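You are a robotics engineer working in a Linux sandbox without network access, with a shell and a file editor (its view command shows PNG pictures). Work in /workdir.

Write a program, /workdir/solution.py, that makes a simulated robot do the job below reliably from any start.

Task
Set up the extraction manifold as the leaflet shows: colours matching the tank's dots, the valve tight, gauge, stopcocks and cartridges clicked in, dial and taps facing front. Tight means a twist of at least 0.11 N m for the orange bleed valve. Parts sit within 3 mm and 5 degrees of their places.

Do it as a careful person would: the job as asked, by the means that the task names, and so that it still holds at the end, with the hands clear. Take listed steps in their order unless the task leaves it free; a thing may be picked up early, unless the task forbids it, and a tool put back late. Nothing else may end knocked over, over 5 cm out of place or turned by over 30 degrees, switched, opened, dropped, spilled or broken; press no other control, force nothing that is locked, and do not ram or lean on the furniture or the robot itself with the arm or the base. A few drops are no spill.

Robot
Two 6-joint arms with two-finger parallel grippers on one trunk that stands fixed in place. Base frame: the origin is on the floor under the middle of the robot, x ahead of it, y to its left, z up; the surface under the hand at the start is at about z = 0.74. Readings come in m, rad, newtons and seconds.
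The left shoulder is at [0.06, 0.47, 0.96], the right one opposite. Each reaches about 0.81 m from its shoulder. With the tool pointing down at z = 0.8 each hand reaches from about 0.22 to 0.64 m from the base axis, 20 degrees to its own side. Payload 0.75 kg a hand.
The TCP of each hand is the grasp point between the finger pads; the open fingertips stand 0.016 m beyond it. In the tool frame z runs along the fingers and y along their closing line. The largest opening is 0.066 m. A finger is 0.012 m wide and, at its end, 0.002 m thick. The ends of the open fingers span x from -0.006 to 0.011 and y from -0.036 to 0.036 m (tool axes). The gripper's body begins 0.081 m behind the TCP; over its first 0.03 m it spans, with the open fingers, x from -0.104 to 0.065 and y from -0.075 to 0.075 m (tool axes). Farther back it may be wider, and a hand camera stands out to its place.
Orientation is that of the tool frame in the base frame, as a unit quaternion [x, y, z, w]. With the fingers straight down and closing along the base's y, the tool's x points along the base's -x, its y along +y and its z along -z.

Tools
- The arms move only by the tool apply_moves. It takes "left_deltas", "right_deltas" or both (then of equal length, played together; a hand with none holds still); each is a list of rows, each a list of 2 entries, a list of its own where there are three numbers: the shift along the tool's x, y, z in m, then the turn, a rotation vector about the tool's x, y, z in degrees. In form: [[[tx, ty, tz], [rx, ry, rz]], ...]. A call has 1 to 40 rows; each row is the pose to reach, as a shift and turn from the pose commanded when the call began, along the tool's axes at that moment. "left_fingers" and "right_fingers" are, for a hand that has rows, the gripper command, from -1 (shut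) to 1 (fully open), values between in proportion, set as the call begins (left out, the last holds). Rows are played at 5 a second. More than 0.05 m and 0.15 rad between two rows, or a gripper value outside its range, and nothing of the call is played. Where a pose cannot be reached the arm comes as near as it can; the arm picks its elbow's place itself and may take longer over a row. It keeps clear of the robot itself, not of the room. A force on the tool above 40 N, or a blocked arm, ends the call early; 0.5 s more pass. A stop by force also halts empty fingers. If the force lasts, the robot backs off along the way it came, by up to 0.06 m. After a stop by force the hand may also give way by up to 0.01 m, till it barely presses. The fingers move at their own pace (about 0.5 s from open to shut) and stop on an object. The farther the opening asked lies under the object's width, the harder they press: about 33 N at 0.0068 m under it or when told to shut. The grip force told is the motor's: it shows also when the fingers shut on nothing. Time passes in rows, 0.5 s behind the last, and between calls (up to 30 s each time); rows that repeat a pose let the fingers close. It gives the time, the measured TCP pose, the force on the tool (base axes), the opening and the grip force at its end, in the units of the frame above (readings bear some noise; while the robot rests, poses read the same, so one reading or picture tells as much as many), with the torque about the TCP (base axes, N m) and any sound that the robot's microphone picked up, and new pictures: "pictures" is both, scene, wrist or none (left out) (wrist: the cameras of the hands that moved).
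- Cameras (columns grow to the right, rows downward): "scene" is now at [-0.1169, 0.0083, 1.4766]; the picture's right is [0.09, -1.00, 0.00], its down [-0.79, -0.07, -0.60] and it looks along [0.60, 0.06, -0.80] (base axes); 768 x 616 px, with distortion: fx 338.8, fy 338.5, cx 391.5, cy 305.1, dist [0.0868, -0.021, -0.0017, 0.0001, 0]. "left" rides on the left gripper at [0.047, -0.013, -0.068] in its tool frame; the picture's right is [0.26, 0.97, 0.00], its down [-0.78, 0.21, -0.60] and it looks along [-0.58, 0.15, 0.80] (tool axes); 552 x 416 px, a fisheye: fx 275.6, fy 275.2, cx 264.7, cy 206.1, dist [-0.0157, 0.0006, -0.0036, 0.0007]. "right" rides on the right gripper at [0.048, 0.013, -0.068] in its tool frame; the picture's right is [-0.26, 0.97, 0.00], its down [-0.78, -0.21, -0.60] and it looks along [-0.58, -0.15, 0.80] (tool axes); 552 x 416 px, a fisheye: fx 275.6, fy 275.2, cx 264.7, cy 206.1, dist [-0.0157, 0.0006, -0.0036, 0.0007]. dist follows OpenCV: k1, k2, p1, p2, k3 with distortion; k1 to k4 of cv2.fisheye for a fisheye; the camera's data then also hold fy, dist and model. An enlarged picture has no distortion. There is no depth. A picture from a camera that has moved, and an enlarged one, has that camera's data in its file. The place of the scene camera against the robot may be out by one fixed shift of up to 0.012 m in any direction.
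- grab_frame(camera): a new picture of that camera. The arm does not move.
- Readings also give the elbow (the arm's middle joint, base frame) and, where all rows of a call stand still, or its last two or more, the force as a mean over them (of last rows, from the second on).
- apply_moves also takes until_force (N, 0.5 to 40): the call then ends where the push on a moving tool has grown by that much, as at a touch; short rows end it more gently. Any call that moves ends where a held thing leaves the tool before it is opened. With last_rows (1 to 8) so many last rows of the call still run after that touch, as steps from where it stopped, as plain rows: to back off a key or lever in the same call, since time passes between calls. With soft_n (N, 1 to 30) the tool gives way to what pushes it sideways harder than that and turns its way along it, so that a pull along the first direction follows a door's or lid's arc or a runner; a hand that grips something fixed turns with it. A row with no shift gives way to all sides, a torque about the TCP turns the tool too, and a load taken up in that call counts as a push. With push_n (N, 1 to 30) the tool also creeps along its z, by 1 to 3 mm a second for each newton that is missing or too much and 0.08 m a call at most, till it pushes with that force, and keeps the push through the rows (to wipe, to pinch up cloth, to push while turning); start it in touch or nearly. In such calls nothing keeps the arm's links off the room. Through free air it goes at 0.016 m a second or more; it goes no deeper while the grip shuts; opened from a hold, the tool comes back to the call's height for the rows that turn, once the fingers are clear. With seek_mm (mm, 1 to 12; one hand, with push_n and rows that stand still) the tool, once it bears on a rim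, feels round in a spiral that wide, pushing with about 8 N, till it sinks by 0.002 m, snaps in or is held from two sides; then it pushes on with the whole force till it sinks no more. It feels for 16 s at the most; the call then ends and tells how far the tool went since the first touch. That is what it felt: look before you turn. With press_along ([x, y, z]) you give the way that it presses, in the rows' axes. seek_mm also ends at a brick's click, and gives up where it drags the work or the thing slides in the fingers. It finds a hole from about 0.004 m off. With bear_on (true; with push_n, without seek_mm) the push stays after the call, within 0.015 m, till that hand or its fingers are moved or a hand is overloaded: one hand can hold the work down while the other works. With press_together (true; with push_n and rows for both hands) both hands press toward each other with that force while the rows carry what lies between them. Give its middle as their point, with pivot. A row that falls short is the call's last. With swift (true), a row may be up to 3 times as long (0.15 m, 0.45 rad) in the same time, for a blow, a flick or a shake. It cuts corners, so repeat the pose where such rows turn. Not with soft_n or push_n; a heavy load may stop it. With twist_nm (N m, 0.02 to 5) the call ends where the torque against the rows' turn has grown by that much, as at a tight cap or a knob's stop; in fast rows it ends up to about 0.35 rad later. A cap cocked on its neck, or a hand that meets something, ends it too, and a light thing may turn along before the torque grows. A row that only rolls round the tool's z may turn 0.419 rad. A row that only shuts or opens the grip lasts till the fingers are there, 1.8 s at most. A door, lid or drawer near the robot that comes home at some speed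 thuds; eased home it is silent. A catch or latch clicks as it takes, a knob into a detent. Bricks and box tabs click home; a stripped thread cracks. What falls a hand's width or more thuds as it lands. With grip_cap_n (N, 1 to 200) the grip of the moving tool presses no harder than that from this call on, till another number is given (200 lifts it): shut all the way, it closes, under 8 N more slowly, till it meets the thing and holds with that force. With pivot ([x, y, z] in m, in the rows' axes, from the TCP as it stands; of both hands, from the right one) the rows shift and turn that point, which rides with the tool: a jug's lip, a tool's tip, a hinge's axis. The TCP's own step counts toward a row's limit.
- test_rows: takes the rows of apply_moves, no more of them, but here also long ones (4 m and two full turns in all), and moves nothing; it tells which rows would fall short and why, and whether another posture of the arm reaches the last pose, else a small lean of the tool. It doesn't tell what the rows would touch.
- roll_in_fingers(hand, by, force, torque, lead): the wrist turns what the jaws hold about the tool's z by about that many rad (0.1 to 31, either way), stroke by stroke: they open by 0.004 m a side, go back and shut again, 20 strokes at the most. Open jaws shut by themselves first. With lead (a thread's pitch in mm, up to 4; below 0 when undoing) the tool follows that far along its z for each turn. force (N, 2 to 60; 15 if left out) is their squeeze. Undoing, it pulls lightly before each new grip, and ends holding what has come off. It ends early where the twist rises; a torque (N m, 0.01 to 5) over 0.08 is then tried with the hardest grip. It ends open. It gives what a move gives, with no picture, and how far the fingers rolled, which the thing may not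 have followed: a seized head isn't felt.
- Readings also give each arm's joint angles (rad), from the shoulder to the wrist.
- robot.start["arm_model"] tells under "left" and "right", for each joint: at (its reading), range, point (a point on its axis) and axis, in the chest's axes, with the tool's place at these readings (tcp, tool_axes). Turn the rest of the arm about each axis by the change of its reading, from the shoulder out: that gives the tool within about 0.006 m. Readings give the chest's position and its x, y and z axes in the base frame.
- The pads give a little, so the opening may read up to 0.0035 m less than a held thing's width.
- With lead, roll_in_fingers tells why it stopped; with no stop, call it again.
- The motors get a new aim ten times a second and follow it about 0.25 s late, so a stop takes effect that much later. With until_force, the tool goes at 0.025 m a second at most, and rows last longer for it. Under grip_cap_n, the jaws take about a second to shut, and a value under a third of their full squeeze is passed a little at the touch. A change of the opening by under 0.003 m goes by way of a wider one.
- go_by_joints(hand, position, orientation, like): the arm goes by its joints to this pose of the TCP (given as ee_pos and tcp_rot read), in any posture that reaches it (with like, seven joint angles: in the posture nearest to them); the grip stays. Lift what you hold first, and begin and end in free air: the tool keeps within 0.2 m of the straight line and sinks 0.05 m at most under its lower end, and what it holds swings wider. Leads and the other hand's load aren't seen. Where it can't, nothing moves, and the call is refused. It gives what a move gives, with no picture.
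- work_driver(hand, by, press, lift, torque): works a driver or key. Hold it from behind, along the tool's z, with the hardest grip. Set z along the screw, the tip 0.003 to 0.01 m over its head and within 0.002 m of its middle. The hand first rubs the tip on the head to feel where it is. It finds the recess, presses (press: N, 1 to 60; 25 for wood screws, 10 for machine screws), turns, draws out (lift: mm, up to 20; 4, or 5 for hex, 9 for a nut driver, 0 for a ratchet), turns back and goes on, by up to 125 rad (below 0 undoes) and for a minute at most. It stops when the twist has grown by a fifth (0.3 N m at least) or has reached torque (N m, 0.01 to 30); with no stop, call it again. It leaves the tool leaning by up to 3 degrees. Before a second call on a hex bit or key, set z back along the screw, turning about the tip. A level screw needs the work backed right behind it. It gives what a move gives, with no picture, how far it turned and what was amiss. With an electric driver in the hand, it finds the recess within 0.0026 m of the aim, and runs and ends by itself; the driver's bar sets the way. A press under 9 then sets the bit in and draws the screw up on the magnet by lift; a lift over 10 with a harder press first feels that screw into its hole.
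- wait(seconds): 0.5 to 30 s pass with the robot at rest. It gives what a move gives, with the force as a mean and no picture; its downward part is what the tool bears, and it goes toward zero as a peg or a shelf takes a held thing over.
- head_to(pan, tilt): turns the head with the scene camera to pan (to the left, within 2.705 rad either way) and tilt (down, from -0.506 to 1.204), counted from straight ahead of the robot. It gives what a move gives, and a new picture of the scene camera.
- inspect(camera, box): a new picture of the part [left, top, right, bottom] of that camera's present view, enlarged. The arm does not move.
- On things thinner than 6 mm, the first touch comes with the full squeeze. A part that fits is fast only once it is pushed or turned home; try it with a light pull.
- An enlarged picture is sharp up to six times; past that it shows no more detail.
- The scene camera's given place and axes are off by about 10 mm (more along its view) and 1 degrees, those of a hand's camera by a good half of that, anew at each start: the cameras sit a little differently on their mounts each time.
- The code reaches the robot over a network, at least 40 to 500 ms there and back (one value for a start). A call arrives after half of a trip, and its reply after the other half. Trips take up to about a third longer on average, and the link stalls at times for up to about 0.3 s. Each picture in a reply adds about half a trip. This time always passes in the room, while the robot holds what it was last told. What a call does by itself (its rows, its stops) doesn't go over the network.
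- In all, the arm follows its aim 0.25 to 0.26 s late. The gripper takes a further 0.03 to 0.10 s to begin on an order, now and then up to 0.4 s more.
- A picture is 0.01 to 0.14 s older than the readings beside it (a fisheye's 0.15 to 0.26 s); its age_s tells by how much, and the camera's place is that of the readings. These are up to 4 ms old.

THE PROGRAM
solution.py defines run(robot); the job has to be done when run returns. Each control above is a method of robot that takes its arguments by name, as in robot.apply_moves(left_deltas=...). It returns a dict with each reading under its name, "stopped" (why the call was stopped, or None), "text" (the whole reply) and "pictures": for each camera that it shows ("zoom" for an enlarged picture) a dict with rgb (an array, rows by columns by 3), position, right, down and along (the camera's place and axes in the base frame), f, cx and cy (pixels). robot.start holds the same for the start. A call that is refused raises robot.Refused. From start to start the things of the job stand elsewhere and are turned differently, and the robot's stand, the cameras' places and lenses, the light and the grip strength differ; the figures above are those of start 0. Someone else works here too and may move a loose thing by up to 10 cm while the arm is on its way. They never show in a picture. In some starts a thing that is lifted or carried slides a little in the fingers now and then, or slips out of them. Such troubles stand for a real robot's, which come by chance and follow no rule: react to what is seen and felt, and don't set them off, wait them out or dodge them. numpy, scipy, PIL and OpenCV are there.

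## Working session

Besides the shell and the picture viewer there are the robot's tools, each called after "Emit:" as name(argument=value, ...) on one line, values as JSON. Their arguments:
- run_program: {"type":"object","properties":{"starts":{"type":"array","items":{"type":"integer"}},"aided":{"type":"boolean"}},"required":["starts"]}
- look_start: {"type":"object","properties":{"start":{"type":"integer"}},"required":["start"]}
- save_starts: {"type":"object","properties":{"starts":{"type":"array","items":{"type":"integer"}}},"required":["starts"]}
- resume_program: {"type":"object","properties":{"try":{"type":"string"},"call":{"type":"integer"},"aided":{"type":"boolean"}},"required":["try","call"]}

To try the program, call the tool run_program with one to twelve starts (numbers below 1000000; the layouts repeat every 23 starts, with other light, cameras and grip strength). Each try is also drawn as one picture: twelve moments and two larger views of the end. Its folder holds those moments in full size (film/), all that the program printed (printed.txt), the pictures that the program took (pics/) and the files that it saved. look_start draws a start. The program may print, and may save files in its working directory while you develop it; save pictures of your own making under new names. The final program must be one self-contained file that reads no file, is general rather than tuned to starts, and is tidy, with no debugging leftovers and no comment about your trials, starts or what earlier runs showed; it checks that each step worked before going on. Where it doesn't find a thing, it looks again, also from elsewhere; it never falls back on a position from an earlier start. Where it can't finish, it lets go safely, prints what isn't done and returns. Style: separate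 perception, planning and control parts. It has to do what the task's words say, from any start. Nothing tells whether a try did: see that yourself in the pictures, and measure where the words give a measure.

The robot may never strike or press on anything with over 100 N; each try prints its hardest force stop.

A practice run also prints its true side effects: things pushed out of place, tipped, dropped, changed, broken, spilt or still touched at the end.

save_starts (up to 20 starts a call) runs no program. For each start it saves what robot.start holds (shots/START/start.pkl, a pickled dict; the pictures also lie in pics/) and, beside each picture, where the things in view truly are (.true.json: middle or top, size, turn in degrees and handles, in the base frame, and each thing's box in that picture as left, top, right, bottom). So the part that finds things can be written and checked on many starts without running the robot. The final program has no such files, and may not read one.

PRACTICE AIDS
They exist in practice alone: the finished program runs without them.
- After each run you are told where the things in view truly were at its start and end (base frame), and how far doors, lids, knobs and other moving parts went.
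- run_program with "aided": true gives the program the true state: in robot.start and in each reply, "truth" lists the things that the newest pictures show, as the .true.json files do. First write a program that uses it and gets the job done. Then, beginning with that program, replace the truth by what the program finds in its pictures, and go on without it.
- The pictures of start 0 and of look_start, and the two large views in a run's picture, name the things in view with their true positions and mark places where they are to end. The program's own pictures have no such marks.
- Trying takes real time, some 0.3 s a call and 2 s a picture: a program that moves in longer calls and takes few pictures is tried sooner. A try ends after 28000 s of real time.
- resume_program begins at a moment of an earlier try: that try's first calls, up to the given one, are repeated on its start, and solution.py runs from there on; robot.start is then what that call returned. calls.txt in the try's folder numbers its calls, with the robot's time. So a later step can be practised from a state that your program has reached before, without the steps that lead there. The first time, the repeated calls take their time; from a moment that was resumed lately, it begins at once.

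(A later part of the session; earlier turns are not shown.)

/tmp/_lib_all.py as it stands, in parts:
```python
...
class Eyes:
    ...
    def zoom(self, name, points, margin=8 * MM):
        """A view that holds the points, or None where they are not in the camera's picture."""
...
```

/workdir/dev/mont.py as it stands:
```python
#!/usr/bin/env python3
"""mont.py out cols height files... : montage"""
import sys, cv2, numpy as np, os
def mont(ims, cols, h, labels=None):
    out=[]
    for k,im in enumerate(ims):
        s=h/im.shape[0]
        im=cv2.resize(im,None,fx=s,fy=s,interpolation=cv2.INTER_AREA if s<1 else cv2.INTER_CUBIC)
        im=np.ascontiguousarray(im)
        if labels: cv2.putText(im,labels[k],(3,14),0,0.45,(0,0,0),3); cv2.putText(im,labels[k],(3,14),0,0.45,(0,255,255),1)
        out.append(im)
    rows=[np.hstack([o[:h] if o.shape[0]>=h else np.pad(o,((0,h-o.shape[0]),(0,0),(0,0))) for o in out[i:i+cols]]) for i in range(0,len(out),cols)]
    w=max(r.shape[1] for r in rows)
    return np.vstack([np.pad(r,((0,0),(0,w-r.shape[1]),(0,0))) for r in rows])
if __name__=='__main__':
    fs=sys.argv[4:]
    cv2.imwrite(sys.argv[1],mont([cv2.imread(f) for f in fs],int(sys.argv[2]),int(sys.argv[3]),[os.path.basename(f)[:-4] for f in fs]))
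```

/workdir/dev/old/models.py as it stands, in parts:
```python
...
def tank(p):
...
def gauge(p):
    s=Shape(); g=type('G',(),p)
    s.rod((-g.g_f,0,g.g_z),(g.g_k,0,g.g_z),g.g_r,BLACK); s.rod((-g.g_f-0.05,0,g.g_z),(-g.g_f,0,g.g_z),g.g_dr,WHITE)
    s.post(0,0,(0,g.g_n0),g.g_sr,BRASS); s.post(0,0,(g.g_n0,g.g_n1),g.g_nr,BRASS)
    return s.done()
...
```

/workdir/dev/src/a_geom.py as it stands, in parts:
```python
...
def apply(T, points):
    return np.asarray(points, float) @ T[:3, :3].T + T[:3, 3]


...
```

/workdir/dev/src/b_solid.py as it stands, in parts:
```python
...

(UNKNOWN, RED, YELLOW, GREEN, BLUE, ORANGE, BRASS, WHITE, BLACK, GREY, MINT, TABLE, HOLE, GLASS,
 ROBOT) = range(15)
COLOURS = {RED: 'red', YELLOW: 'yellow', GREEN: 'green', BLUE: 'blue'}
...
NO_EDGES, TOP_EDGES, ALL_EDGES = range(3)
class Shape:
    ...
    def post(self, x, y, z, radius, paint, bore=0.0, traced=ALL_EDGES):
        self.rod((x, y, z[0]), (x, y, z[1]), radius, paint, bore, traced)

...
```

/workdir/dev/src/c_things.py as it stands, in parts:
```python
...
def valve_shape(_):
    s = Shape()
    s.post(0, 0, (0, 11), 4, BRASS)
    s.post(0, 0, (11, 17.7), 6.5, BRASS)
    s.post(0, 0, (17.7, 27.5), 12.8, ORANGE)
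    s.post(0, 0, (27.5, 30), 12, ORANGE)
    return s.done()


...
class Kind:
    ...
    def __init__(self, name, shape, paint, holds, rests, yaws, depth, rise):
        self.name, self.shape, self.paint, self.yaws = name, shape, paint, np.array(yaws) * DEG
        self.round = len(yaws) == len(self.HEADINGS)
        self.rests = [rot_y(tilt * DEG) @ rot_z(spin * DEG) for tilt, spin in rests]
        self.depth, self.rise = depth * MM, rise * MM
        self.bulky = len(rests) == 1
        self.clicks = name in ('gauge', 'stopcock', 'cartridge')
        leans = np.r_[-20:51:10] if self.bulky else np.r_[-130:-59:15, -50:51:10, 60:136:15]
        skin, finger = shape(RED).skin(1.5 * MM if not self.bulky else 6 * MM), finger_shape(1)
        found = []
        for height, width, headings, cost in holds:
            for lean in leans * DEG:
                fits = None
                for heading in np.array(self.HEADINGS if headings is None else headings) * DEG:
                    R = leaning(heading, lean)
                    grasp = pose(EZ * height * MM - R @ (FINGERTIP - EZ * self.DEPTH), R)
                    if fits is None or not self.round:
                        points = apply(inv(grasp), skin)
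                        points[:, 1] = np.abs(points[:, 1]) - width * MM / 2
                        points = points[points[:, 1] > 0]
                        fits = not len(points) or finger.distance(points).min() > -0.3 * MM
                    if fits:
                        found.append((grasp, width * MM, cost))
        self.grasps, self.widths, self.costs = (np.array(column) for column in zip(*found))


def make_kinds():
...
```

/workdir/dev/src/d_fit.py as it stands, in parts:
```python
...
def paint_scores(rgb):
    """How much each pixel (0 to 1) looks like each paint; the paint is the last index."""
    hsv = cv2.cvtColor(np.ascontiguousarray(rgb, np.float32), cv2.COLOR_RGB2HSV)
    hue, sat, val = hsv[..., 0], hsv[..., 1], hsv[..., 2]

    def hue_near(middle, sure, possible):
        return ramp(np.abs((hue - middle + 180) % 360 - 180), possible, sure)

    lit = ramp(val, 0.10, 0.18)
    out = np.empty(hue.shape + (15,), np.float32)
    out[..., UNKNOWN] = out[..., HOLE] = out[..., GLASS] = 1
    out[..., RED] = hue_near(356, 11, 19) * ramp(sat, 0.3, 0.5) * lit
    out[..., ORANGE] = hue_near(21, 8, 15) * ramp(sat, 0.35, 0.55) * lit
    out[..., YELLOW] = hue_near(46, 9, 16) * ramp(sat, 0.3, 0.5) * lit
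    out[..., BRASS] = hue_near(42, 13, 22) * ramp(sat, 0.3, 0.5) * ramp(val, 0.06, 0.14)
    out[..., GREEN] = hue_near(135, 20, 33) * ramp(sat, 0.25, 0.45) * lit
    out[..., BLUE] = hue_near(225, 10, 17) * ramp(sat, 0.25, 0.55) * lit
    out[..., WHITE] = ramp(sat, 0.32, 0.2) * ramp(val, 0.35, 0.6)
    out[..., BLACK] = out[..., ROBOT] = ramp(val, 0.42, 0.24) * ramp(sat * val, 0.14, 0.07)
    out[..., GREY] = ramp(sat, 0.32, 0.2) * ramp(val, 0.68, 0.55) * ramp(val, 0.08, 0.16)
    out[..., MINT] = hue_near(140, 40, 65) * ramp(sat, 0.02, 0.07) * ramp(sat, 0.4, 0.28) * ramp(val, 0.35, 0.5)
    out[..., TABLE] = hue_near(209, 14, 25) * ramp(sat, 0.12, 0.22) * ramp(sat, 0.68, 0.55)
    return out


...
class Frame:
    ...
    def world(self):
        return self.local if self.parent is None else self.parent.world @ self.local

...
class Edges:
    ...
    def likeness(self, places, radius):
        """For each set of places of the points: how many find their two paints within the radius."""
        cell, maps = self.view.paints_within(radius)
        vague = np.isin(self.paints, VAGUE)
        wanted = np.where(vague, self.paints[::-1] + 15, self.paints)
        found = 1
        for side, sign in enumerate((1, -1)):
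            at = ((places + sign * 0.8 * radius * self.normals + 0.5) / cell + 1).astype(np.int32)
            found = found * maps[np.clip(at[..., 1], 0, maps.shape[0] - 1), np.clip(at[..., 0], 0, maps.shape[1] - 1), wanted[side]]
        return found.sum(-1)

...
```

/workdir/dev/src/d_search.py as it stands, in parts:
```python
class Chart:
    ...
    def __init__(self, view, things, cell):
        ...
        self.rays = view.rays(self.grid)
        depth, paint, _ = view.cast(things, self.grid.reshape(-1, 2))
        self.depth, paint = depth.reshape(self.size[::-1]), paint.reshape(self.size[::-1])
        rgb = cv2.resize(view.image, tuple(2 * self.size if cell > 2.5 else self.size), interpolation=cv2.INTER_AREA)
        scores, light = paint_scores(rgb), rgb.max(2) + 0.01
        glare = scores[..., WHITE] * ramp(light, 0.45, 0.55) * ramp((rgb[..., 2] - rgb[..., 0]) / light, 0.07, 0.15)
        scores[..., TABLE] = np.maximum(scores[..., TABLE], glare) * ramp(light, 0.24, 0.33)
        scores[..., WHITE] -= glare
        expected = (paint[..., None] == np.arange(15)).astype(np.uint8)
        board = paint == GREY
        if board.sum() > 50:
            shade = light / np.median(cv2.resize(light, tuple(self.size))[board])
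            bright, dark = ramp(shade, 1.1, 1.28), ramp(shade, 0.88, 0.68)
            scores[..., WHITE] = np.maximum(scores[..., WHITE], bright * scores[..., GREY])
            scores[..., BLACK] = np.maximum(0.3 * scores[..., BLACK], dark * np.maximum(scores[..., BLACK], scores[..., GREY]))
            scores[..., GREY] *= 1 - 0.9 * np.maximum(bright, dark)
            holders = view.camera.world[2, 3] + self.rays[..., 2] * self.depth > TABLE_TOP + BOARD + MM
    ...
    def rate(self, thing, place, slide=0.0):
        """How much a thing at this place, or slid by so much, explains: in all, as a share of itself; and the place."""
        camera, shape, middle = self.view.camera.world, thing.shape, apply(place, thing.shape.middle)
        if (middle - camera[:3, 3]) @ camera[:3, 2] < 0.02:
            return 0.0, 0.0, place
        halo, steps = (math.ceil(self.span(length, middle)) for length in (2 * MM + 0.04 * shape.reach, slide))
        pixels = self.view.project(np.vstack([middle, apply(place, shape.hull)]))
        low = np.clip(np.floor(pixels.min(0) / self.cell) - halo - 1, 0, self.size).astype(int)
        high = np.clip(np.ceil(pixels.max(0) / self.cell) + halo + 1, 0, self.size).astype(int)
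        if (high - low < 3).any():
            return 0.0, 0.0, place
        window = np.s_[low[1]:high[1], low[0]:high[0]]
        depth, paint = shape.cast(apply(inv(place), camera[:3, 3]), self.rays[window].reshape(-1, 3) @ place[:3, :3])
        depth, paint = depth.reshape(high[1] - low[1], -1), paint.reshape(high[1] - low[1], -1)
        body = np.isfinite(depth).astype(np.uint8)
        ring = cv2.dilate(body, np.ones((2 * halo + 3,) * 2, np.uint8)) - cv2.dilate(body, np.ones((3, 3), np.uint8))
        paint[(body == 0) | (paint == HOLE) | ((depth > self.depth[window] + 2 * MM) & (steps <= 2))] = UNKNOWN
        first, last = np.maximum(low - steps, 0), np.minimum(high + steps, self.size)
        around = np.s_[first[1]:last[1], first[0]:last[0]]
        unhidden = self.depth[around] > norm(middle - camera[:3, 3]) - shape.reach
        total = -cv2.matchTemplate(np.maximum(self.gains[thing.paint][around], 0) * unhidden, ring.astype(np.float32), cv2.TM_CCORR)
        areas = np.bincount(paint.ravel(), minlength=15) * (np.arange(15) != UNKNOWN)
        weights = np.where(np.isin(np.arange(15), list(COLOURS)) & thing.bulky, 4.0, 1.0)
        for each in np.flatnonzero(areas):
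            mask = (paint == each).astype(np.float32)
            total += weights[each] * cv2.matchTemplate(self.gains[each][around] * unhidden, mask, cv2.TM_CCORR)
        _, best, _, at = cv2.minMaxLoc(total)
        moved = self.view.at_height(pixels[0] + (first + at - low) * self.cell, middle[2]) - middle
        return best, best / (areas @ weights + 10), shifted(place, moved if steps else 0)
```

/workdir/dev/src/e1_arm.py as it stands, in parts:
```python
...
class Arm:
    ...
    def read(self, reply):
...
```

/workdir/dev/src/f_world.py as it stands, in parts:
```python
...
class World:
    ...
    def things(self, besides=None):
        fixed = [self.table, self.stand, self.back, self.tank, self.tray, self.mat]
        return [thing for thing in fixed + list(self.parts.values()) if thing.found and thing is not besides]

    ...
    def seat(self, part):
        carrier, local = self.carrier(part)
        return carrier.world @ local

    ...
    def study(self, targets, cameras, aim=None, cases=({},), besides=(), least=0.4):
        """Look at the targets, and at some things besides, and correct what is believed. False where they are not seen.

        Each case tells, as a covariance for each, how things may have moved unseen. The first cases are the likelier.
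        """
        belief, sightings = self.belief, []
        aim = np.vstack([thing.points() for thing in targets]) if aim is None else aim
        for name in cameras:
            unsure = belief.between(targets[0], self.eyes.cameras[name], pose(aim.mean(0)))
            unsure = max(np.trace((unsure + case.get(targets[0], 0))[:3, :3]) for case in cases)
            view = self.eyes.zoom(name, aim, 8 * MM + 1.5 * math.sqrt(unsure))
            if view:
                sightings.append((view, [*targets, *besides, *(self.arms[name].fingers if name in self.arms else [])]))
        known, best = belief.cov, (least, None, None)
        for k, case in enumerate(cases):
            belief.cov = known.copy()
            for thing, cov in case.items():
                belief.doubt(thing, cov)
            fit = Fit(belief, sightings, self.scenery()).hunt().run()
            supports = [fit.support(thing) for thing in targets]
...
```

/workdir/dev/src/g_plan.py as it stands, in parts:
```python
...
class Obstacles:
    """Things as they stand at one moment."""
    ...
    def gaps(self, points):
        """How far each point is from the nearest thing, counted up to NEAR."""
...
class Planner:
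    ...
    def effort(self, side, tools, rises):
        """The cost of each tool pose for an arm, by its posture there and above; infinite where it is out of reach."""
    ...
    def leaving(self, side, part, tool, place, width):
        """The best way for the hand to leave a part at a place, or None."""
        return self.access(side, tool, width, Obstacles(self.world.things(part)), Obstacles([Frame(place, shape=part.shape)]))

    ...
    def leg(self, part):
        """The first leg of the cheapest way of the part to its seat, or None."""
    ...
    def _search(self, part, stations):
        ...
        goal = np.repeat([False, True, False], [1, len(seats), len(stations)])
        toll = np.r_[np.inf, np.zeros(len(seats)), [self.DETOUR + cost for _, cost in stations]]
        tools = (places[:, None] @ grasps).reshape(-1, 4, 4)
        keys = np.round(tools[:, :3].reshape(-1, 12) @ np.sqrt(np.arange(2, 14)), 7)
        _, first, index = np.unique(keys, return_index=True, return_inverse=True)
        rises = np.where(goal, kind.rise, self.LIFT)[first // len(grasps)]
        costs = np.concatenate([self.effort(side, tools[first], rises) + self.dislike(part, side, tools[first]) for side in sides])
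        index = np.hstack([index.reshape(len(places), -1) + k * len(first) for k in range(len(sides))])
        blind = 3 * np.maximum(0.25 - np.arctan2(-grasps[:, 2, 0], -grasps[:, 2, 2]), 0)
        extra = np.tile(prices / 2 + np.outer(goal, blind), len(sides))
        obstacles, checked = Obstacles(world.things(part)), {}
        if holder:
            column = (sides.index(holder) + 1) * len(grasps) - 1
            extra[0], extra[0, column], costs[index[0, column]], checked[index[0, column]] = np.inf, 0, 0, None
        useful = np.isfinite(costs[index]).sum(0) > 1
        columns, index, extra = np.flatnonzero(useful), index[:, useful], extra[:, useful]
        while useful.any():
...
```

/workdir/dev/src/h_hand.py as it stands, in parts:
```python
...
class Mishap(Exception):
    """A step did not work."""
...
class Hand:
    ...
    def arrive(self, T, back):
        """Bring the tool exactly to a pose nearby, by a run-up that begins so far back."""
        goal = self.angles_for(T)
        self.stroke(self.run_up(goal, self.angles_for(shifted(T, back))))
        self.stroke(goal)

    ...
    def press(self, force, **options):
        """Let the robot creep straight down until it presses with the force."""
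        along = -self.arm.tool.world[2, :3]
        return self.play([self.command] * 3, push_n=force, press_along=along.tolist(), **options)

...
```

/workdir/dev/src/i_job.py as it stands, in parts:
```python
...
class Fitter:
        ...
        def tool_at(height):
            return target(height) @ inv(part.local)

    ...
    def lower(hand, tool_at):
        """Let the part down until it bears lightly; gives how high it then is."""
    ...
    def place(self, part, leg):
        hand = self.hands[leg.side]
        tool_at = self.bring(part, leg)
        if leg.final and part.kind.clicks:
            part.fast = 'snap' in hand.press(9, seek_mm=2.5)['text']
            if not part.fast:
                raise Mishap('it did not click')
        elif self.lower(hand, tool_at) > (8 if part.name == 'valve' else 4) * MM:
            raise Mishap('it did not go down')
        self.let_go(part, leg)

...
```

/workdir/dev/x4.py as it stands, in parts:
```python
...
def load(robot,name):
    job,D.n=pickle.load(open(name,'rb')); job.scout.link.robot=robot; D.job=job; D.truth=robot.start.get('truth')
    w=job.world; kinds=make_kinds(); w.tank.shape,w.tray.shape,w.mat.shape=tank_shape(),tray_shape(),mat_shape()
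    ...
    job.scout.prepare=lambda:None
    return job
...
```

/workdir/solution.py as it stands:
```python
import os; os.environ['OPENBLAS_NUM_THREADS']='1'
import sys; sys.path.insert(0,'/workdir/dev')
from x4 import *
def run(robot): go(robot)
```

```bash
cd /workdir; dev/lg 029 | grep -v " 1/1 s " | cut -c1-170; ls -la --time-style=full-iso runs/029_start1/log.txt runs/029_start3/log.txt runs/029_start6/log.txt runs/029_start1/solution.py; ls runs/029_start1/pics | wc -l
```

```text
== /workdir/runs/029_start1
SURVEY call 28 tank [0.549 -0.087 0.741] lost [] lying []
 v0 fingers left 1.00/12 0.97/29 s1.2 [-2.7 0.7 -3.8 0.3 0.1 -0.2]
 v1 fingers left 1.00/18 1.00/18 s0.6 [-0.2 0.2 -0.9 0. 0.1 -0.1]
 v2 fingers right 0.97/34 1.00/20 s2.0 [-4.3 -4.9 4.2 0.1 -0.2 0.2]
 v3 fingers right 0.87/15 1.00/15 s1.3 [0.2 -0.5 1.6 -0.1 -0.2 -0.1]
 v4 ok 1/1 l tank 87/185 f92 s1.8 [-3.2 3.1 0. -0. -0. 0.3] 
 v5 ok 1/1 l tank 87/238 f79 s1.2 [-0. 0.1 0. 0. 0. -0. ] 
 v6 ok 1/1 l rack 99/120 valve 0/0 f47 s1.6 [-1.5 0.2 1.1 -0.2 0.2 -0.1] err [2.4 5.1 -0.3] tilt 0/0 yaw 178/-0.5
 v7 ok 1/1 r tank 79/182 f77 s2.3 [-2.5 -3.1 0. 0. -0. -0.2] 
 v8 ok 1/1 r tank 71/253 f67 s3.0 [-2.6 -1.8 0. -0. 0. -0.3] 
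 v9 ok 1/1 r tray 59/109 valve 100/15 f46 s4.1 [-2.2 -0.2 0.3 0. 0. -0.2] 
PLAN call 53 valve right to [0.38 0. ] tilt 0 h 24 lean 10 pick 11@15 put 10@45 gap 7.0 1.0s
 v10 ok 1/1 r valve 78/69 tray 0/0 f50 s2.3 [-0.3 0.5 0.2 0.2 -0.3 0. ] err [7.9 0.9 -1. ] tilt 0/1
 v11 ok 2/3 r valve 53/30 f93 s0.8 [2.3 1.8 -2.1 3. -2.3 -0. ] err [8.9 1.9 -3.4] tilt 0/4 alt 0.44 0.53 0.52
 v12 ok 1/1 r valve 85/33 f96 s0.8 [0.2 -0.7 -0.2 -1.6 -0.2 -0. ] err [4.7 4.9 0.4] tilt 5/2
 hover call 66 [0. -0.2 3.2 0.1 0.2 -0.1] inhand [-0.4 0. -2.6 1.4 -2.3 -0.4] w 24.3 calls 6
 lower -1.2 calls 4 off [0.2 1.9]
 v13 ok 1/2 r+s valve 64/70,80/20 f100 s2.8 [-2.3 -2. 1.3 1.1 -2.3 0.1] err [2.8 1.6 0. ] tilt 0/3 alt 0.68 0.67
PLAN call 74 valve left final h 24 lean 20 pick 19@-60 put 20@-45 gap 7.0 0.0s
 v15 ok 1/2 l valve 65/74 f100 s2.2 [-0.2 -0.2 -0.4 -0.3 2.2 0. ] err [3.2 1.7 -0.4] tilt 0/1 alt 0.65 0.66
 v16 ok 1/1 l valve 71/42 f95 s1.9 [1. -2.3 0.2 -1.1 -0.9 -0. ] err [2.2 1.2 -0.7] tilt 0/1
 v17 ok 1/1 l+s valve 72/36,69/13 tank 65/63,92/90 f85 s1.5 [0.5 -0.7 -0.3 -1. -1. -0.1] err [3.4 2.5 1. ] tilt 1/2
 v19 ok 1/1 l+s valve 82/38,64/11 tank 61/57,93/74 f92 s1.3 [0. -0.2 -0.1 -0.4 0.1 -0. ] err [3.7 2.2 0.8] tilt 2/1
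 hover call 91 [0.1 -0.2 13.8 -0.6 0.1 0. ] inhand [0.8 -1. -0.3 -2.1 -1.9 -0.4] w 24.2 calls 9
 lower 2.7 calls 2 off [0.5 0. ]
 v21 ok 1/1 l+s valve 82/74,100/18 tank 84/57,100/27 f100 s2.8 [-0.5 -0.4 1.1 -1.4 0.5 -0.1] err [3. 1.9 0.9] tilt 0/2
 v23 ok 1/1 l+s valve 77/79,70/23 tank 71/59,83/24 f100 s1.7 [0.2 0.4 -0.2 0.9 -1. 0. ] err [2.9 2. 0.7] tilt 0/1
 v25 ok 1/1 l+s valve 78/79,71/24 tank 75/55,81/21 f100 s3.6 [0.1 0.1 -4.2 0.3 -0.3 -0. ] err [3.1 2.6 0.5] tilt 0/1
 tighten call 185 ('left', 10, 30.26478781388667) 16 1 5 6 3 8 -1 -2 -0 9 3 5 12 14 28 27
SEATED call 185 t 408 real 433 valve misfit 0.2 -0.6 0.9 0.0 [0.532, 0.069, 0.796] -44.0 0
PLAN gauge none
MISHAP call 185 gauge no way to grasp and place it was found | step
 v27 ok 1/3 s tank 54/288 valve 90/21 s1.0 [0.1 -0.3 0.2 -0. -0. 0.1] alt 0.54 0.54 0.53
SURVEY call 207 tank [0.538 -0.087 0.741] lost [] lying []
PLAN gauge none
MISHAP call 207 gauge no way to grasp and place it was found | step
 v45 ok 1/3 s tank 52/288 valve 90/21 s0.5 [-0. 0. 0.1 -0. -0. -0. ] alt 0.52 0.52 0.52
== /workdir/runs/029_start3
SURVEY call 28 tank [0.487 -0.064 0.74 ] lost [] lying []
 v0 fingers left 1.00/11 1.00/29 s0.8 [0.8 0. -4.4 0. 0.1 -0.1]
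 v1 fingers left 1.00/18 1.00/18 s0.6 [0.2 0.1 -0.7 -0. -0.2 -0. ]
 v2 fingers right 0.94/32 1.00/15 s1.9 [-1.9 -5.5 2.5 0.5 -0.2 -0.1]
 v3 fingers right 0.87/15 1.00/15 s0.4 [0.2 0. -0.2 -0. -0.1 0.1]
 v4 ok 1/1 l tank 88/169 f89 s3.4 [7.5 -5.9 -0. 0. 0. -0.8] 
 v5 ok 1/1 l tank 91/236 f74 s1.9 [0.8 -1.2 -0. 0. -0. -0. ] 
 v6 ok 1/1 l rack 99/145 valve 0/0 f50 s2.6 [-1.7 -3.7 0.6 -0.1 -0. 0.2] err [5.9 16.3 -1.2] tilt 0/0 yaw 148/-31.7
 v7 ok 1/1 r tank 93/186 f97 s2.9 [-1.2 -3. 0. 0. 0. -0.1] 
 v8 ok 1/1 r tank 93/251 f76 s1.6 [-0.6 -0.9 0. -0. 0. -0. ] 
 v9 ok 1/1 r tray 80/116 valve 100/18 f42 s2.3 [0.4 -0.4 -0. -0. -0. 0.1] 
PLAN call 53 valve right to [0.35 0. ] tilt 0 h 24 lean -0 pick 1@15 put 0@60 gap 7.0 1.9s
 v10 ok 1/1 r valve 73/70 tray 0/0 f100 s1.3 [0.3 -0.4 -0. -0.6 -1. -0. ] err [9.9 12.2 -0.4] tilt 0/2
 v11 ok 1/1 r valve 84/38 f97 s1.5 [0.6 0.1 -1.3 0.1 -1.3 -0.1] err [10.3 11.5 -1.4] tilt 0/3
 v12 ok 1/1 r valve 86/36 f94 s0.5 [0.5 -0. -0.2 -0. -1. -0. ] err [5.1 12.8 -0.8] tilt 3/1
 hover call 68 [0.4 -0.1 3.3 0.2 -0.1 0. ] inhand [0.8 -0.2 -0.3 -0.2 -2.4 0.2] w 24.0 calls 8
 lower -1.0 calls 4 off [0.4 0.3]
 v13 ok 1/2 r+s valve 62/72,83/24 f100 s2.1 [-1.2 -0.7 1.9 0.3 -1.2 -0. ] err [4.9 11.7 0.8] tilt 0/1 alt 0.68 0.72
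PLAN call 76 valve left final h 24 lean 20 pick 19@-60 put 20@-44 gap 7.0 0.0s
 v15 ok 1/2 l valve 56/73 f96 s2.2 [-0.4 -0.3 -0.6 0.4 1.4 0. ] err [5.1 11.3 0.2] tilt 0/1 alt 0.56 0.59
 v16 ok 1/1 l valve 78/41 f86 s1.5 [-0.3 -1.6 -0.2 -1.6 -0.6 0. ] err [6.6 10.3 -0.2] tilt 1/1
 v17 ok 1/4 l+s valve 71/41,50/12 tank 69/68,97/92 f98 s3.8 [0.4 0.7 0.3 0.9 -0.8 -0.1] err [4.1 11.7 2.7] tilt 2/1 alt 0.66 0.63 0.65 0.63
 v19 ok 1/4 l+s valve 72/40,43/7 tank 62/58,97/70 f96 s2.1 [0.1 -0.6 -0.2 -0.7 -0.5 -0. ] err [4.8 11.8 3. ] tilt 2/1 alt 0.68 0.69 0.65 0.70
 hover call 93 [0.1 -0.2 12.7 -0.7 -0.4 -0.1] inhand [0.9 -0.9 0.1 -1.5 -2.3 -0.3] w 23.9 calls 9
 lower 11.2 calls 1 off [1.8 -2.2]
MISHAP call 94 valve it did not go down | place < step
SURVEY call 115 tank [0.491 -0.077 0.74 ] lost [] lying []
PLAN call 115 valve left final h 24 lean 19 pick 9@-0 put 19@-104 held 0.1s
 v39 ok 1/1 l+s valve 83/36,52/23 tank 64/143,97/95 f98 s2.4 [0.3 2.1 0.4 3.9 -0.4 -0.1] err [5.2 12.5 2.6] tilt 5/4
 v41 ok 1/1 l+s valve 89/37,56/18 tank 66/135,96/77 f96 s2.2 [0. -0.1 -0.1 -0. -0. -0. ] err [5.2 12.9 2. ] tilt 3/0
 hover call 126 [0.2 0.2 13.4 0.1 -0.2 -0.2] inhand [0.3 2. 0.4 3.9 -0.5 -0.1] w 23.9 calls 11
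 lower 5.3 calls 1 off [0.4 -0.3]
 v43 ok 1/1 l+s valve 85/74,96/25 tank 69/70,100/24 f100 s3.8 [-0.9 -0.3 -1.8 -1.8 1.2 0. ] err [4.7 12.4 -0.2] tilt 0/2
 v45 ok 1/1 l+s valve 80/74,100/17 tank 85/65,100/22 f100 s2.3 [0.1 0.4 0.7 0.9 -1.1 -0. ] err [4.2 12.4 0.5] tilt 0/1
 v47 ok 1/1 l+s valve 80/74,100/16 tank 83/71,100/18 f100 s2.8 [0. 0.1 -3.9 -0. -0.4 -0. ] err [3.9 12.4 0.7] tilt 0/1
 tighten call 219 ('left', 10, 19.84784365105954) 5 16 13 5 12 13 9 8 8 7 11 2 1 5 16 23
SEATED call 219 t 387 real 450 valve misfit 0.4 0.2 1.2 0.0 [0.485, 0.068, 0.796] -125.0 0
PLAN gauge none
MISHAP call 219 gauge no way to grasp and place it was found | step
SURVEY call 241 tank [0.492 -0.077 0.74 ] lost [] lying []
PLAN gauge none
MISHAP call 241 gauge no way to grasp and place it was found | step
== /workdir/runs/029_start6
 v0 pin green stopcock False 0.23 0.18 0.24 0.26 [0.594 -0.384 0.749] err [237.6 -198.4 -16.6] tilt 0/90 yaw -1/90.0
SURVEY call 29 tank [0.486 0.063 0.74 ] lost [] lying []
 v1 fingers left 1.00/18 0.97/32 s1.8 [-4.2 0.2 3.7 0.7 0.2 -0.1]
 v2 fingers left 0.93/15 1.00/14 s0.6 [0.1 -0.1 0.6 0. -0. 0. ]
 v3 fingers right 0.83/29 1.00/14 s2.1 [4.7 4.4 -4. 0.4 -0.3 -0.1]
 v4 fingers right 1.00/18 1.00/18 s1.1 [-0.4 0.2 -0.7 0.1 0.3 -0.2]
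 v5 ok 1/1 l tank 87/179 f75 s1.4 [2.4 -0.9 0. 0. 0. -0.4] 
 v6 ok 1/1 l tank 90/231 f71 s1.1 [0.4 -0.4 -0. 0. -0. -0. ] 
 v7 ok 1/1 l rack 99/141 valve 0/0 f50 s1.1 [-0.5 -0.4 0.2 -0. -0. 0. ] err [4.2 2. -0.3] tilt 11/11 yaw -173/6.9
 v8 ok 1/1 r tank 96/170 f67 s1.7 [-0.6 -1. 0. 0. -0. -0. ] 
 v9 ok 1/1 r tank 95/234 f74 s1.7 [-0.2 -0.5 0. -0. -0. -0.1] 
 v10 ok 1/1 r tray 75/117 valve 100/15 f89 s3.1 [-0. -0.3 0.1 -0. -0. -0.1] 
PLAN call 54 valve right to [0.35 0. ] tilt 0 h 24 lean -0 pick 1@45 put 0@45 gap 7.0 0.2s
 v11 ok 1/1 r valve 73/71 tray 0/0 f100 s1.7 [0.1 0.4 0.2 0.6 -0.2 0. ] err [2.8 0.3 -0.2] tilt 0/1
 v12 ok 1/1 r valve 92/37 f97 s1.8 [-0.2 0.4 -1.5 1.4 -1. 0. ] err [3.8 0.1 -2. ] tilt 0/2
 v13 ok 1/1 r valve 76/34 f95 s0.9 [0.6 0.7 -0.4 1.6 -1.6 0. ] err [2.8 1. -0.8] tilt 3/2
 hover call 69 [0.2 0.4 3.2 -0.1 0.1 0.1] inhand [1.2 1.4 -0.6 2.9 -2.6 0.1] w 23.9 calls 8
 lower -1.4 calls 4 off [1.5 1.1]
 v14 ok 1/2 r+s valve 51/71,86/29 f100 s2.2 [1.3 -0.4 1.8 1.6 -4.7 -0. ] err [3.7 0.3 0.4] tilt 0/5 alt 0.61 0.64
PLAN call 77 valve left final h 24 lean 20 pick 20@-75 put 20@-45 gap 7.0 0.1s
 v16 ok 1/2 l valve 66/71 f95 s2.9 [-1.4 -1. 0.2 -1.7 2.8 -0. ] err [3. -0.2 0.4] tilt 0/2 alt 0.66 0.68
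 v17 ok 1/1 l valve 85/34 f96 s3.2 [2.8 -4. -0.8 -7. -3.4 -0.1] err [3.4 -1.8 -0.6] tilt 3/9
 v18 ok 1/4 l+s valve 86/35,32/19 tank 77/69,94/111 f89 s3.4 [-0.3 2.7 0.6 5.5 0. -0.3] err [4.3 -0.5 0.9] tilt 8/5 alt 0.67 0.69 0.76 0.66
 v20 ok 2/2 l+s valve 89/36,40/10 tank 80/64,96/91 f91 s1.5 [0.8 -3.3 -1. -6.4 -1. 0.3] err [5.5 -1.2 -0.4] tilt 4/7 alt 0.69 0.78
 hover call 98 [0. -0.2 13.9 -0.2 -0.1 0.1] inhand [2.3 -3.8 -1.3 -8. -4. -0.2] w 24.2 calls 13
 lower 6.9 calls 1 off [2.6 -1.8]
 v22 ok 1/1 l+s valve 72/72,100/22 tank 94/53,96/50 f100 s4.7 [-1.6 2.8 -3.1 -2.6 -1.2 -0.1] err [3.2 -0.1 0.1] tilt 0/4
 v24 ok 1/1 l+s valve 78/72,100/20 tank 88/60,96/27 f98 s1.0 [0.1 0. -0.2 -0.1 -0.1 -0. ] err [3.1 -0.1 -0. ] tilt 0/4
 v26 ok 1/1 l+s valve 71/72,96/23 tank 87/63,96/26 f100 s3.4 [0. 0.1 -3.8 -0.3 -0.6 -0. ] err [3.5 -0.2 0.2] tilt 0/4
 tighten call 181 ('left', 12, 20.47168955970165) 7 4 4 -3 -0 2 2 1 7 4 14 4 29 35
SEATED call 181 t 372 real 415 valve misfit 1.1 -0.1 4.4 0.0 [0.482, 0.219, 0.796] -61.0 0
PLAN gauge none
MISHAP call 181 gauge no way to grasp and place it was found | step
SURVEY call 203 tank [0.486 0.061 0.74 ] lost [] lying []
PLAN gauge none
MISHAP call 203 gauge no way to grasp and place it was found | step
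SURVEY call 221 tank [0.486 0.061 0.74 ] lost [] lying []
PLAN gauge none
MISHAP call 221 gauge no way to grasp and place it was found | step
-rw-r--r-- 1 agent agent 5328 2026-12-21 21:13:44.298980972 +0000 runs/029_start1/log.txt
-rw-r--r-- 1 agent agent  139 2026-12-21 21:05:34.489888576 +0000 runs/029_start1/solution.py
-rw-r--r-- 1 agent agent 7319 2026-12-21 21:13:44.214447030 +0000 runs/029_start3/log.txt
-rw-r--r-- 1 agent agent 7171 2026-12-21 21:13:44.218787294 +0000 runs/029_start6/log.txt
166
```

```bash
cd /workdir; export OPENBLAS_NUM_THREADS=1; python - <<'EOF'
import sys; sys.path.insert(0,'dev')
from x4 import *
for n,k in make_kinds().items(): print(n,len(k.grasps),np.unique(k.widths,return_counts=True))
j,n=pickle.load(open('runs/029_start1/gauge.pkl','rb')); w=j.world; p=w.parts['gauge',None]; P=j.planner
for pl in (p.world,w.seat(p)):
    e=P.effort('right',pl@p.kind.grasps,0.04); print(np.isfinite(e).sum())
    print([bool(P.leaving('right',p,pl@g,pl,wd)) for g,wd,x in zip(p.kind.grasps,p.kind.widths,e) if np.isfinite(x)])
EOF
python dev/mont.py /tmp/m.jpg 4 340 runs/029_start6/v0{11,12,14,17,18,20,26}_*.jpg runs/029_start3/v017*.jpg
```

```text
valve 528 (array([0.0256]), array([528]))
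gauge 64 (array([0.02 , 0.042]), array([20, 44]))
rack 192 (array([0.0154]), array([192]))
tube 1584 (array([0.016]), array([1584]))
lid 192 (array([0.0216]), array([192]))
stopcock 372 (array([0.012]), array([372]))
cartridge 1320 (array([0.0154, 0.0157]), array([1056,  264]))
10
[False, False, False, True, True, True, True, True, True, False]
23
[False, False, False, False, False, False, False, False, False, False, False, False, False, False, False, False, False, False, False, False, False, False, False]
```

View /tmp/m.jpg

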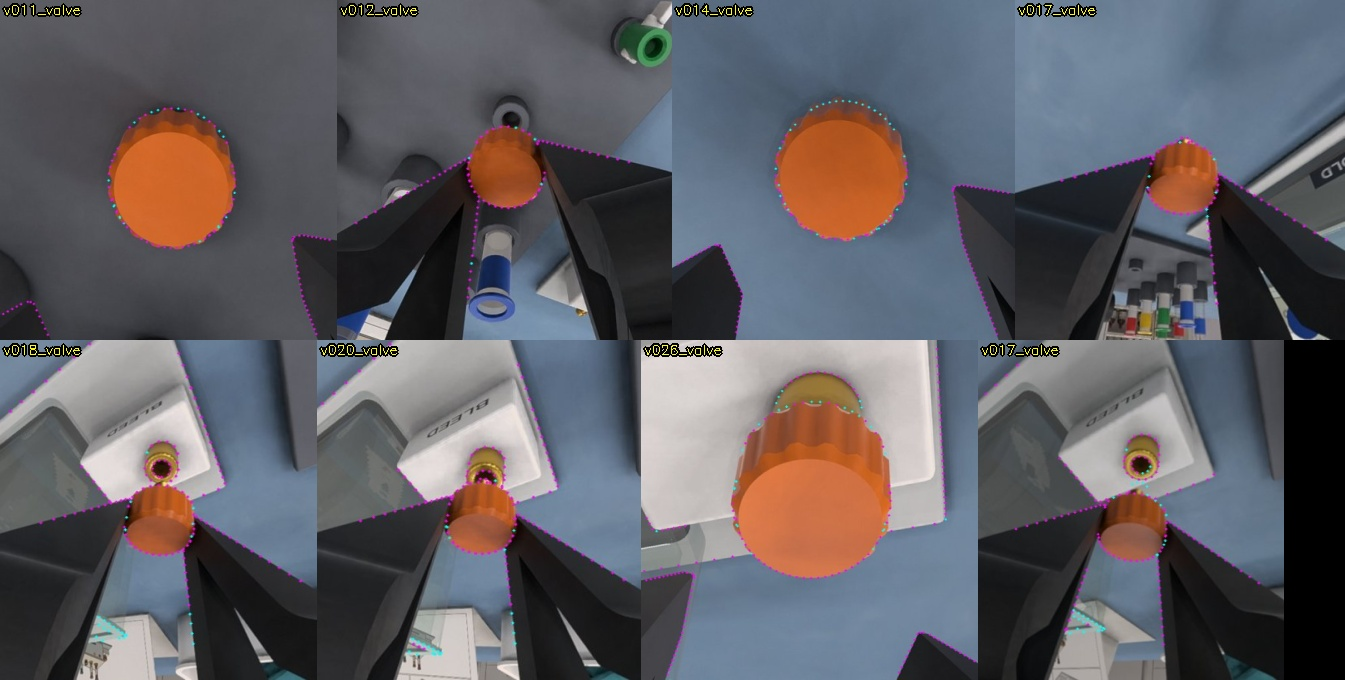

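```bash
cd /workdir; export OPENBLAS_NUM_THREADS=1; python - <<'EOF'
import sys; sys.path.insert(0,'dev')
from x4 import *
j,n=pickle.load(open('runs/029_start1/gauge.pkl','rb')); w=j.world; p=w.parts['gauge',None]; P=j.planner
pl=w.seat(p); print(pl[:3,3])
g=[g for g,wd in zip(p.kind.grasps,p.kind.widths) if wd<.03][8]
pts=apply(pl@g,P.probes['right'].at(.03))
for t in w.things(p):
    d=Obstacles([t]).gaps(pts).min()
    if d<.02: print(t.name,d,t.world[:3,3],t.parent)
EOF
```

```text
[ 0.5397 -0.2443  0.7816]
table 0.011468263755314179 [ 0.6593 -0.0873  0.74  ] None
tank -0.002959747749823426 [ 0.5379 -0.0863  0.7406] None
```

```bash
cd /workdir; export OPENBLAS_NUM_THREADS=1; python - <<'EOF'
import sys; sys.path.insert(0,'dev')
from x4 import *
j,n=pickle.load(open('runs/029_start1/gauge.pkl','rb')); w=j.world; p=w.parts['gauge',None]; P=j.planner; pr=P.probes['right']
pl=w.seat(p); ob=Obstacles(w.things(p)); e=P.effort('right',pl@p.kind.grasps,0.025)
for g,wd,x in zip(p.kind.grasps,p.kind.widths,e):
    if np.isfinite(x):
        R=g[:3,:3]; pts=apply(pl@g,pr.at(wd+.005)); s=ob.gaps(pts)-pr.margins; k=s.argmin()
        print(wd,'tool z',R[:,2].round(2),'spare %.1f'%(s[k]/MM),'at',(pr.at(wd+.005)[k]/MM).round(0),(apply(inv(w.tank.world),pts[k])/MM).round(0))
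EOF
diff <(sed -n '/^def gauge_shape/,/^def valve/p;/Kind(.gauge/,+1p' dev/src/c_things.py) <(sed -n '/^def gauge_shape/,/^def valve/p;/Kind(.gauge/,+1p' dev/old/src_before_find/c_things.py)
```

```text
0.042 tool z [ 0.94 -0.   -0.34] spare -6.0 at [-11. -46. -32.] [ -46. -112.   82.]
0.042 tool z [ 0.77 -0.   -0.64] spare -6.0 at [ -5. -50. -44.] [ -48. -108.  109.]
0.042 tool z [ 0.64 -0.   -0.77] spare -6.2 at [-15. -49. -40.] [ -47. -109.  108.]
0.042 tool z [ 0.5  -0.   -0.87] spare -6.0 at [-20. -46. -32.] [ -42. -112.  106.]
0.042 tool z [-0.34  0.   -0.94] spare -3.1 at [-17.  43. -25.] [  32. -115.  107.]
0.042 tool z [ 0.34 -0.   -0.94] spare -3.1 at [-17. -43. -25.] [ -32. -115.  107.]
0.042 tool z [-0.17  0.   -0.98] spare -2.7 at [-17.  43. -25.] [  26. -115.  112.]
0.042 tool z [ 0.17 -0.   -0.98] spare -2.7 at [-17. -43. -25.] [ -26. -115.  112.]
0.042 tool z [ 0.  0. -1.] spare -1.1 at [ -9.  42. -22.] [  12. -116.  113.]
0.042 tool z [ 0.  0. -1.] spare -1.1 at [-12. -42. -22.] [ -16. -116.  113.]
0.042 tool z [ 0.17  0.   -0.98] spare -1.3 at [ 16.  43. -25.] [ -19. -115.  113.]
0.042 tool z [-0.17  0.   -0.98] spare -1.3 at [ 16. -43. -25.] [  19. -115.  113.]
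0.042 tool z [ 0.34  0.   -0.94] spare -3.1 at [ 16.  43. -25.] [ -24. -115.  110.]
0.042 tool z [-0.34  0.   -0.94] spare -3.1 at [ 16. -43. -25.] [  24. -115.  110.]
0.042 tool z [ 0.5   0.   -0.87] spare -4.9 at [ 19.  46. -32.] [ -35. -112.  110.]
0.042 tool z [ 0.64  0.   -0.77] spare -6.0 at [ 19.  46. -32.] [ -40. -112.  104.]
0.042 tool z [ 0.77  0.   -0.64] spare -6.0 at [  9.  46. -32.] [ -37. -112.  104.]
0.042 tool z [ 0.87  0.   -0.5 ] spare -6.2 at [ 10.  49. -40.] [ -47. -109.  100.]
0.042 tool z [ 0.97  0.   -0.26] spare -6.5 at [ -6.  49. -40.] [ -47. -109.  102.]
0.042 tool z [ 1.  0. -0.] spare -6.0 at [-11.  46. -32.] [ -43. -112.   94.]
0.02 tool z [ 0.    0.94 -0.34] spare -13.9 at [-114.   -8. -109.] [  -8. -311.   16.]
0.02 tool z [ 0.    0.97 -0.26] spare -10.8 at [ 66.  13. -68.] [ -13. -250.   45.]
0.02 tool z [ 0.  1. -0.] spare -13.9 at [ 66.  13. -80.] [ -13. -249.   23.]
11c11
<         Kind('gauge', gauge_shape, BLACK, [(39, 42, (0, 180), 0), (44, 20, (90, 270), 0.3)],
---
>         Kind('gauge', gauge_shape, [(39, 42, (0, 180), 0), (44, 20, (90, 270), 0.3)],
```

```bash
cd /workdir; export OPENBLAS_NUM_THREADS=1; cat > dev/ed.py <<'EOF'
def sub(f,a,b,n=1):
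    s=open('/workdir/dev/src/'+f).read(); assert s.count(a)>=1,(f,a); open('/workdir/dev/src/'+f,'w').write(s.replace(a,b) if n==0 else s.replace(a,b,n))
EOF
grep -n "15" dev/src/d_*.py dev/src/b_solid.py | grep -v "0\.15\|\.0015"; PYTHONPATH=dev python - <<'EOF'
from ed import sub
sub('c_things.py','(44, 20, (90, 270), 0.3)','(44, 20.7, (90, 270), 0.3)')
sub('b_solid.py','''(UNKNOWN, RED, YELLOW, GREEN, BLUE, ORANGE, BRASS, WHITE, BLACK, GREY, MINT, TABLE, HOLE, GLASS,
 ROBOT) = range(15)''','''PAINTS = np.arange(16)
UNKNOWN, RED, YELLOW, GREEN, BLUE, ORANGE, LIT_ORANGE, BRASS, WHITE, BLACK, GREY, MINT, TABLE, HOLE, GLASS, ROBOT = PAINTS''')
sub('d_fit.py','hue.shape + (15,)','hue.shape + PAINTS.shape')
sub('d_fit.py','out[..., ORANGE] = hue_near','out[..., ORANGE] = out[..., LIT_ORANGE] = hue_near')
sub('d_fit.py','self.paints[::-1] + 15','self.paints[::-1] + len(PAINTS)')
sub('d_search.py','np.arange(15)','PAINTS',0)
sub('d_search.py','minlength=15','minlength=len(PAINTS)')
sub('c_things.py','''    s.post(0, 0, (27.5, 30), 12, ORANGE)
''','''    s.post(0, 0, (27.5, 30), 12, ORANGE)
    s.post(0, 0, (30, 30.05), 12, LIT_ORANGE, traced=TOP_EDGES)
''')
sub('f_world.py','''            unsure = max(np.trace((unsure + case.get(targets[0], 0))[:3, :3]) for case in cases)
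            view = self.eyes.zoom(name, aim, 8 * MM + 1.5 * math.sqrt(unsure))
''','''            first, last = (math.sqrt((unsure + case.get(targets[0], 0)).diagonal()[:3].max()) for case in (cases[0], cases[-1]))
            view = self.eyes.zoom(name, aim, max(8 * MM + 2 * first, last))
''')
EOF
sed -i 's/^UNKNOWN, RED, YELLOW, GREEN, BLUE, ORANGE, LIT_ORANGE, BRASS, WHITE, BLACK, GREY, MINT, TABLE, HOLE, GLASS, ROBOT = PAINTS/UNKNOWN, RED, YELLOW, GREEN, BLUE, ORANGE, LIT_ORANGE, BRASS, WHITE, BLACK, GREY, MINT, TABLE, HOLE, GLASS, ROBOT = PAINTS.tolist()/' dev/src/b_solid.py; cat dev/shapecal.py | head -70; ls runs/029_start6/pics | sed -n 20,50p | tr '\n' ' '
```

```text
dev/src/d_fit.py:21:    out = np.empty(hue.shape + (15,), np.float32)
dev/src/d_fit.py:24:    out[..., ORANGE] = hue_near(21, 8, 15) * ramp(sat, 0.35, 0.55) * lit
dev/src/d_fit.py:298:        wanted = np.where(vague, self.paints[::-1] + 15, self.paints)
dev/src/d_search.py:19:        expected = (paint[..., None] == np.arange(15)).astype(np.uint8)
dev/src/d_search.py:91:        areas = np.bincount(paint.ravel(), minlength=15) * (np.arange(15) != UNKNOWN)
dev/src/d_search.py:92:        weights = np.where(np.isin(np.arange(15), list(COLOURS)) & thing.bulky, 4.0, 1.0)
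dev/src/b_solid.py:7: ROBOT) = range(15)
"""Bundle adjustment of the numbers in the shape functions, from saved view###.pkl files.
usage: cal(files, {'tube_shape': ['52.5','67'], 'G': ['RIM']}, rounds)"""
exec(open('/workdir/dev/lib.py').read())
import re,ast
SRC=open('/workdir/dev/src/c_things.py').read()
FUN={n.name:ast.get_source_segment(SRC,n) for n in ast.parse(SRC).body if isinstance(n,ast.FunctionDef)}
G=globals()
class Model:
    def __init__(s,spec):
        s.names=[(f,l) for f,ls in spec.items() for l in ls]
        s.v=np.array([float(G[l]) if f=='G' else float(l) for f,l in s.names]); s.v0=s.v.copy(); s.code={}
        for f,src in FUN.items():
            for k,(g,l) in enumerate(s.names):
                if g==f:
                    src,n=re.subn(r'(?<![\w.\[])'+re.escape(l)+r'(?![\w.])','_P[%d]'%k,src); assert n,(g,l)
            s.code[f]=compile(src,f,'exec')
    def shape(s,name,v=None):
        v=s.v if v is None else v
        ns=dict(G); ns['_P']=v
        for k,(g,l) in enumerate(s.names):
            if g=='G': ns[l]=v[k]
        ws=name.split(); f=ws[-1]+'_shape'; exec(s.code[f],ns)
        if ws[-1] in('tank','tray','mat'): return ns[f]()
        return ns[f]({v:k for k,v in COLOURS.items()}.get(ws[0]))
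def load_view(f):
    d=pickle.load(open(f,'rb')); cam=Frame(d['cam'])
    v=View(dict(rgb=d['image'],f=d['f'],cx=d['centre'][0]+.5,cy=d['centre'][1]+.5),cam); return v,d
MID=dict(tube=(0,0,37.5),cartridge=(0,0,36),stopcock=(-4,0,15.5),gauge=(0,0,30),valve=(0,0,15),rack=(0,0,44),lid=(0,0,22.5))
TANKS={1:(.535,-.09)}
TABLE_S=slab_shape((0,1100),(-900,900),(700,740),TABLE)
BODY=[finger_shape(-1),finger_shape(1),None,limb_shape(300),limb_shape(300)]
def cal(files,spec,reaches=(20,14,9,6,4,4),extra=None,thing_sd=(0.7,0.7),out='/tmp/cal',sd=3):
    M=Model(spec); sets=[]; os.makedirs(out,exist_ok=True)
    for f in files:
        v,d=load_view(f); things={}
        for n,T in d['things'].items():
            if n in('stand','leaflet and tub','table'): continue
            things[n]=Thing(n,None); things[n].state=T
        others=[Frame(shape=TABLE_S)]+[Frame(T,shape=sh or palm_shape(SIDES[h])) for h,Ts in d['body'].items() for T,sh in zip(Ts,BODY)]
        tg=[things[n] for n in things if n in d['targets'] or (extra and extra(n,f))]
        sds={}
        for t in d.get('truth') or []:
            ws=t['name'].split(); n=(ws[0]+' ' if ws[-1] in('tube','stopcock','cartridge') else '')+ws[-1]
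            if n not in things: continue
            th=things[n]; mid=np.array(MID[ws[-1]])*MM; R=th.state[:3,:3]
            if np.linalg.norm(apply(th.state,mid)-t['centre'])>0.012: continue
            if t['tilt']==0:
                yaw=(t['yaw']+90)*DEG; now=math.atan2(R[1,0],R[0,0])
                if ws[-1]=='rack' and abs(wrap(yaw-now))>2: yaw+=math.pi
                R=rot_z(yaw)
            c=np.array(t['centre'])
            if t['tilt']==0 and abs(c[2]-mid[2]-.75)<.0007: c[2]=.75+mid[2]
            th.state=pose(c-R@mid,R); sds[n]=(0.35,0.3) if t['tilt']==0 else (1,2)
        if 'tank' in things:
            T=things['tank'].state; things['tank'].state=pose([T[0,3],T[1,3],.74],rot_z(math.atan2(T[1,0],T[0,0]))); sds['tank']=((1.5,1.5,.02),(.02,.02,.4))
            run=int(f.split('start')[1].split('/')[0])%23
            if run in TANKS: things['tank'].state=pose(TANKS[run]+(.74,)); sds['tank']=((.3,.3,.02),(.02,.02,.1))
        if 'tray' in things:
            d0=pickle.load(open(os.path.dirname(f)+'/view000.pkl','rb')); tb=[t for t in d0.get('truth') or [] if 'collection' in t['name']]
            if len(tb)==4:
                R=rot_z((tb[0]['yaw']+90)*DEG); o=np.mean([t['centre'] for t in tb],0)-R@[.0895,0,0]; o[2]=.75
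                things['tray'].state=pose(o,R); sds['tray']=((.3,.3,.02),(.02,.02,.3))
        sets.append(dict(sds=sds,f=f,v=v,things=things,others=others,tg=tg,step=np.zeros(6+6*len(tg))))
    n=len(M.v)
    for reach in reaches:
        names={k for s in sets for k in s['things']}
        base={k:M.shape(k) for k in names}; pert={}
        rows=[]
        for s in sets:
            for k,t in s['things'].items(): t.shape=base[k]
012_zoom.png 014_zoom.json 014_zoom.png 015_zoom.json 015_zoom.png 017_zoom.json 017_zoom.png 018_zoom.json 018_zoom.png 019_zoom.json 019_zoom.png 021_zoom.json 021_zoom.png 022_zoom.json 022_zoom.png 023_zoom.json 023_zoom.png 025_zoom.json 025_zoom.png 026_zoom.json 026_zoom.png 027_zoom.json 027_zoom.png 029_zoom.json 029_zoom.png 030_zoom.json 030_zoom.png 031_zoom.json 031_zoom.png 032_zoom.json 032_zoom.png 
```

```bash
cd /workdir; export OPENBLAS_NUM_THREADS=1; PYTHONPATH=dev python - <<'EOF'
from ed import sub
sub('c_things.py','s.post(0, 0, (27.5, 30), 12, ORANGE)','s.post(0, 0, (27.5, 30), 12, ORANGE, traced=NO_EDGES)')
sub('c_things.py','''        self.clicks = name in ('gauge', 'stopcock', 'cartridge')
''','''        self.clicks = name in ('gauge', 'stopcock', 'cartridge')
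        self.lean_to_see = (32 if name == 'valve' else 14) * DEG
''')
sub('g_plan.py','np.maximum(0.25 - np.arctan2','np.maximum(kind.lean_to_see - np.arctan2')
sub('i_job.py','''        elif self.lower(hand, tool_at) > (8 if part.name == 'valve' else 4) * MM:
            raise Mishap('it did not go down')
''','''        elif part.name == 'valve' and leg.final:
            if self.lower(hand, tool_at) > 7.5 * MM:
                hand.arrive(tool_at(part.kind.depth + self.HOVER), EZ * 10 * MM)
                hand.press(8, seek_mm=2.5)
            if hand.arm.tool.world[2, 3] - tool_at(0)[2, 3] > 7.5 * MM:
                raise Mishap('it did not go down')
        elif self.lower(hand, tool_at) > 4 * MM:
            raise Mishap('it did not go down')
''')
EOF
python - <<'EOF'
import sys; sys.path.insert(0,'dev')
from x4 import *
for n,k in make_kinds().items(): print(n,len(k.grasps),np.unique(k.widths,return_counts=True))
EOF
sed -i 's/^def run(robot): go(robot)/def run(robot): D.views=True; go(robot)/' solution.py; cat solution.py
```

```text
valve 528 (array([0.0256]), array([528]))
gauge 88 (array([0.0207, 0.042 ]), array([44, 44]))
rack 192 (array([0.0154]), array([192]))
tube 1584 (array([0.016]), array([1584]))
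lid 192 (array([0.0216]), array([192]))
stopcock 372 (array([0.012]), array([372]))
cartridge 1320 (array([0.0154, 0.0157]), array([1056,  264]))
import os; os.environ['OPENBLAS_NUM_THREADS']='1'
import sys; sys.path.insert(0,'/workdir/dev')
from x4 import *
def run(robot): D.views=True; go(robot)
```

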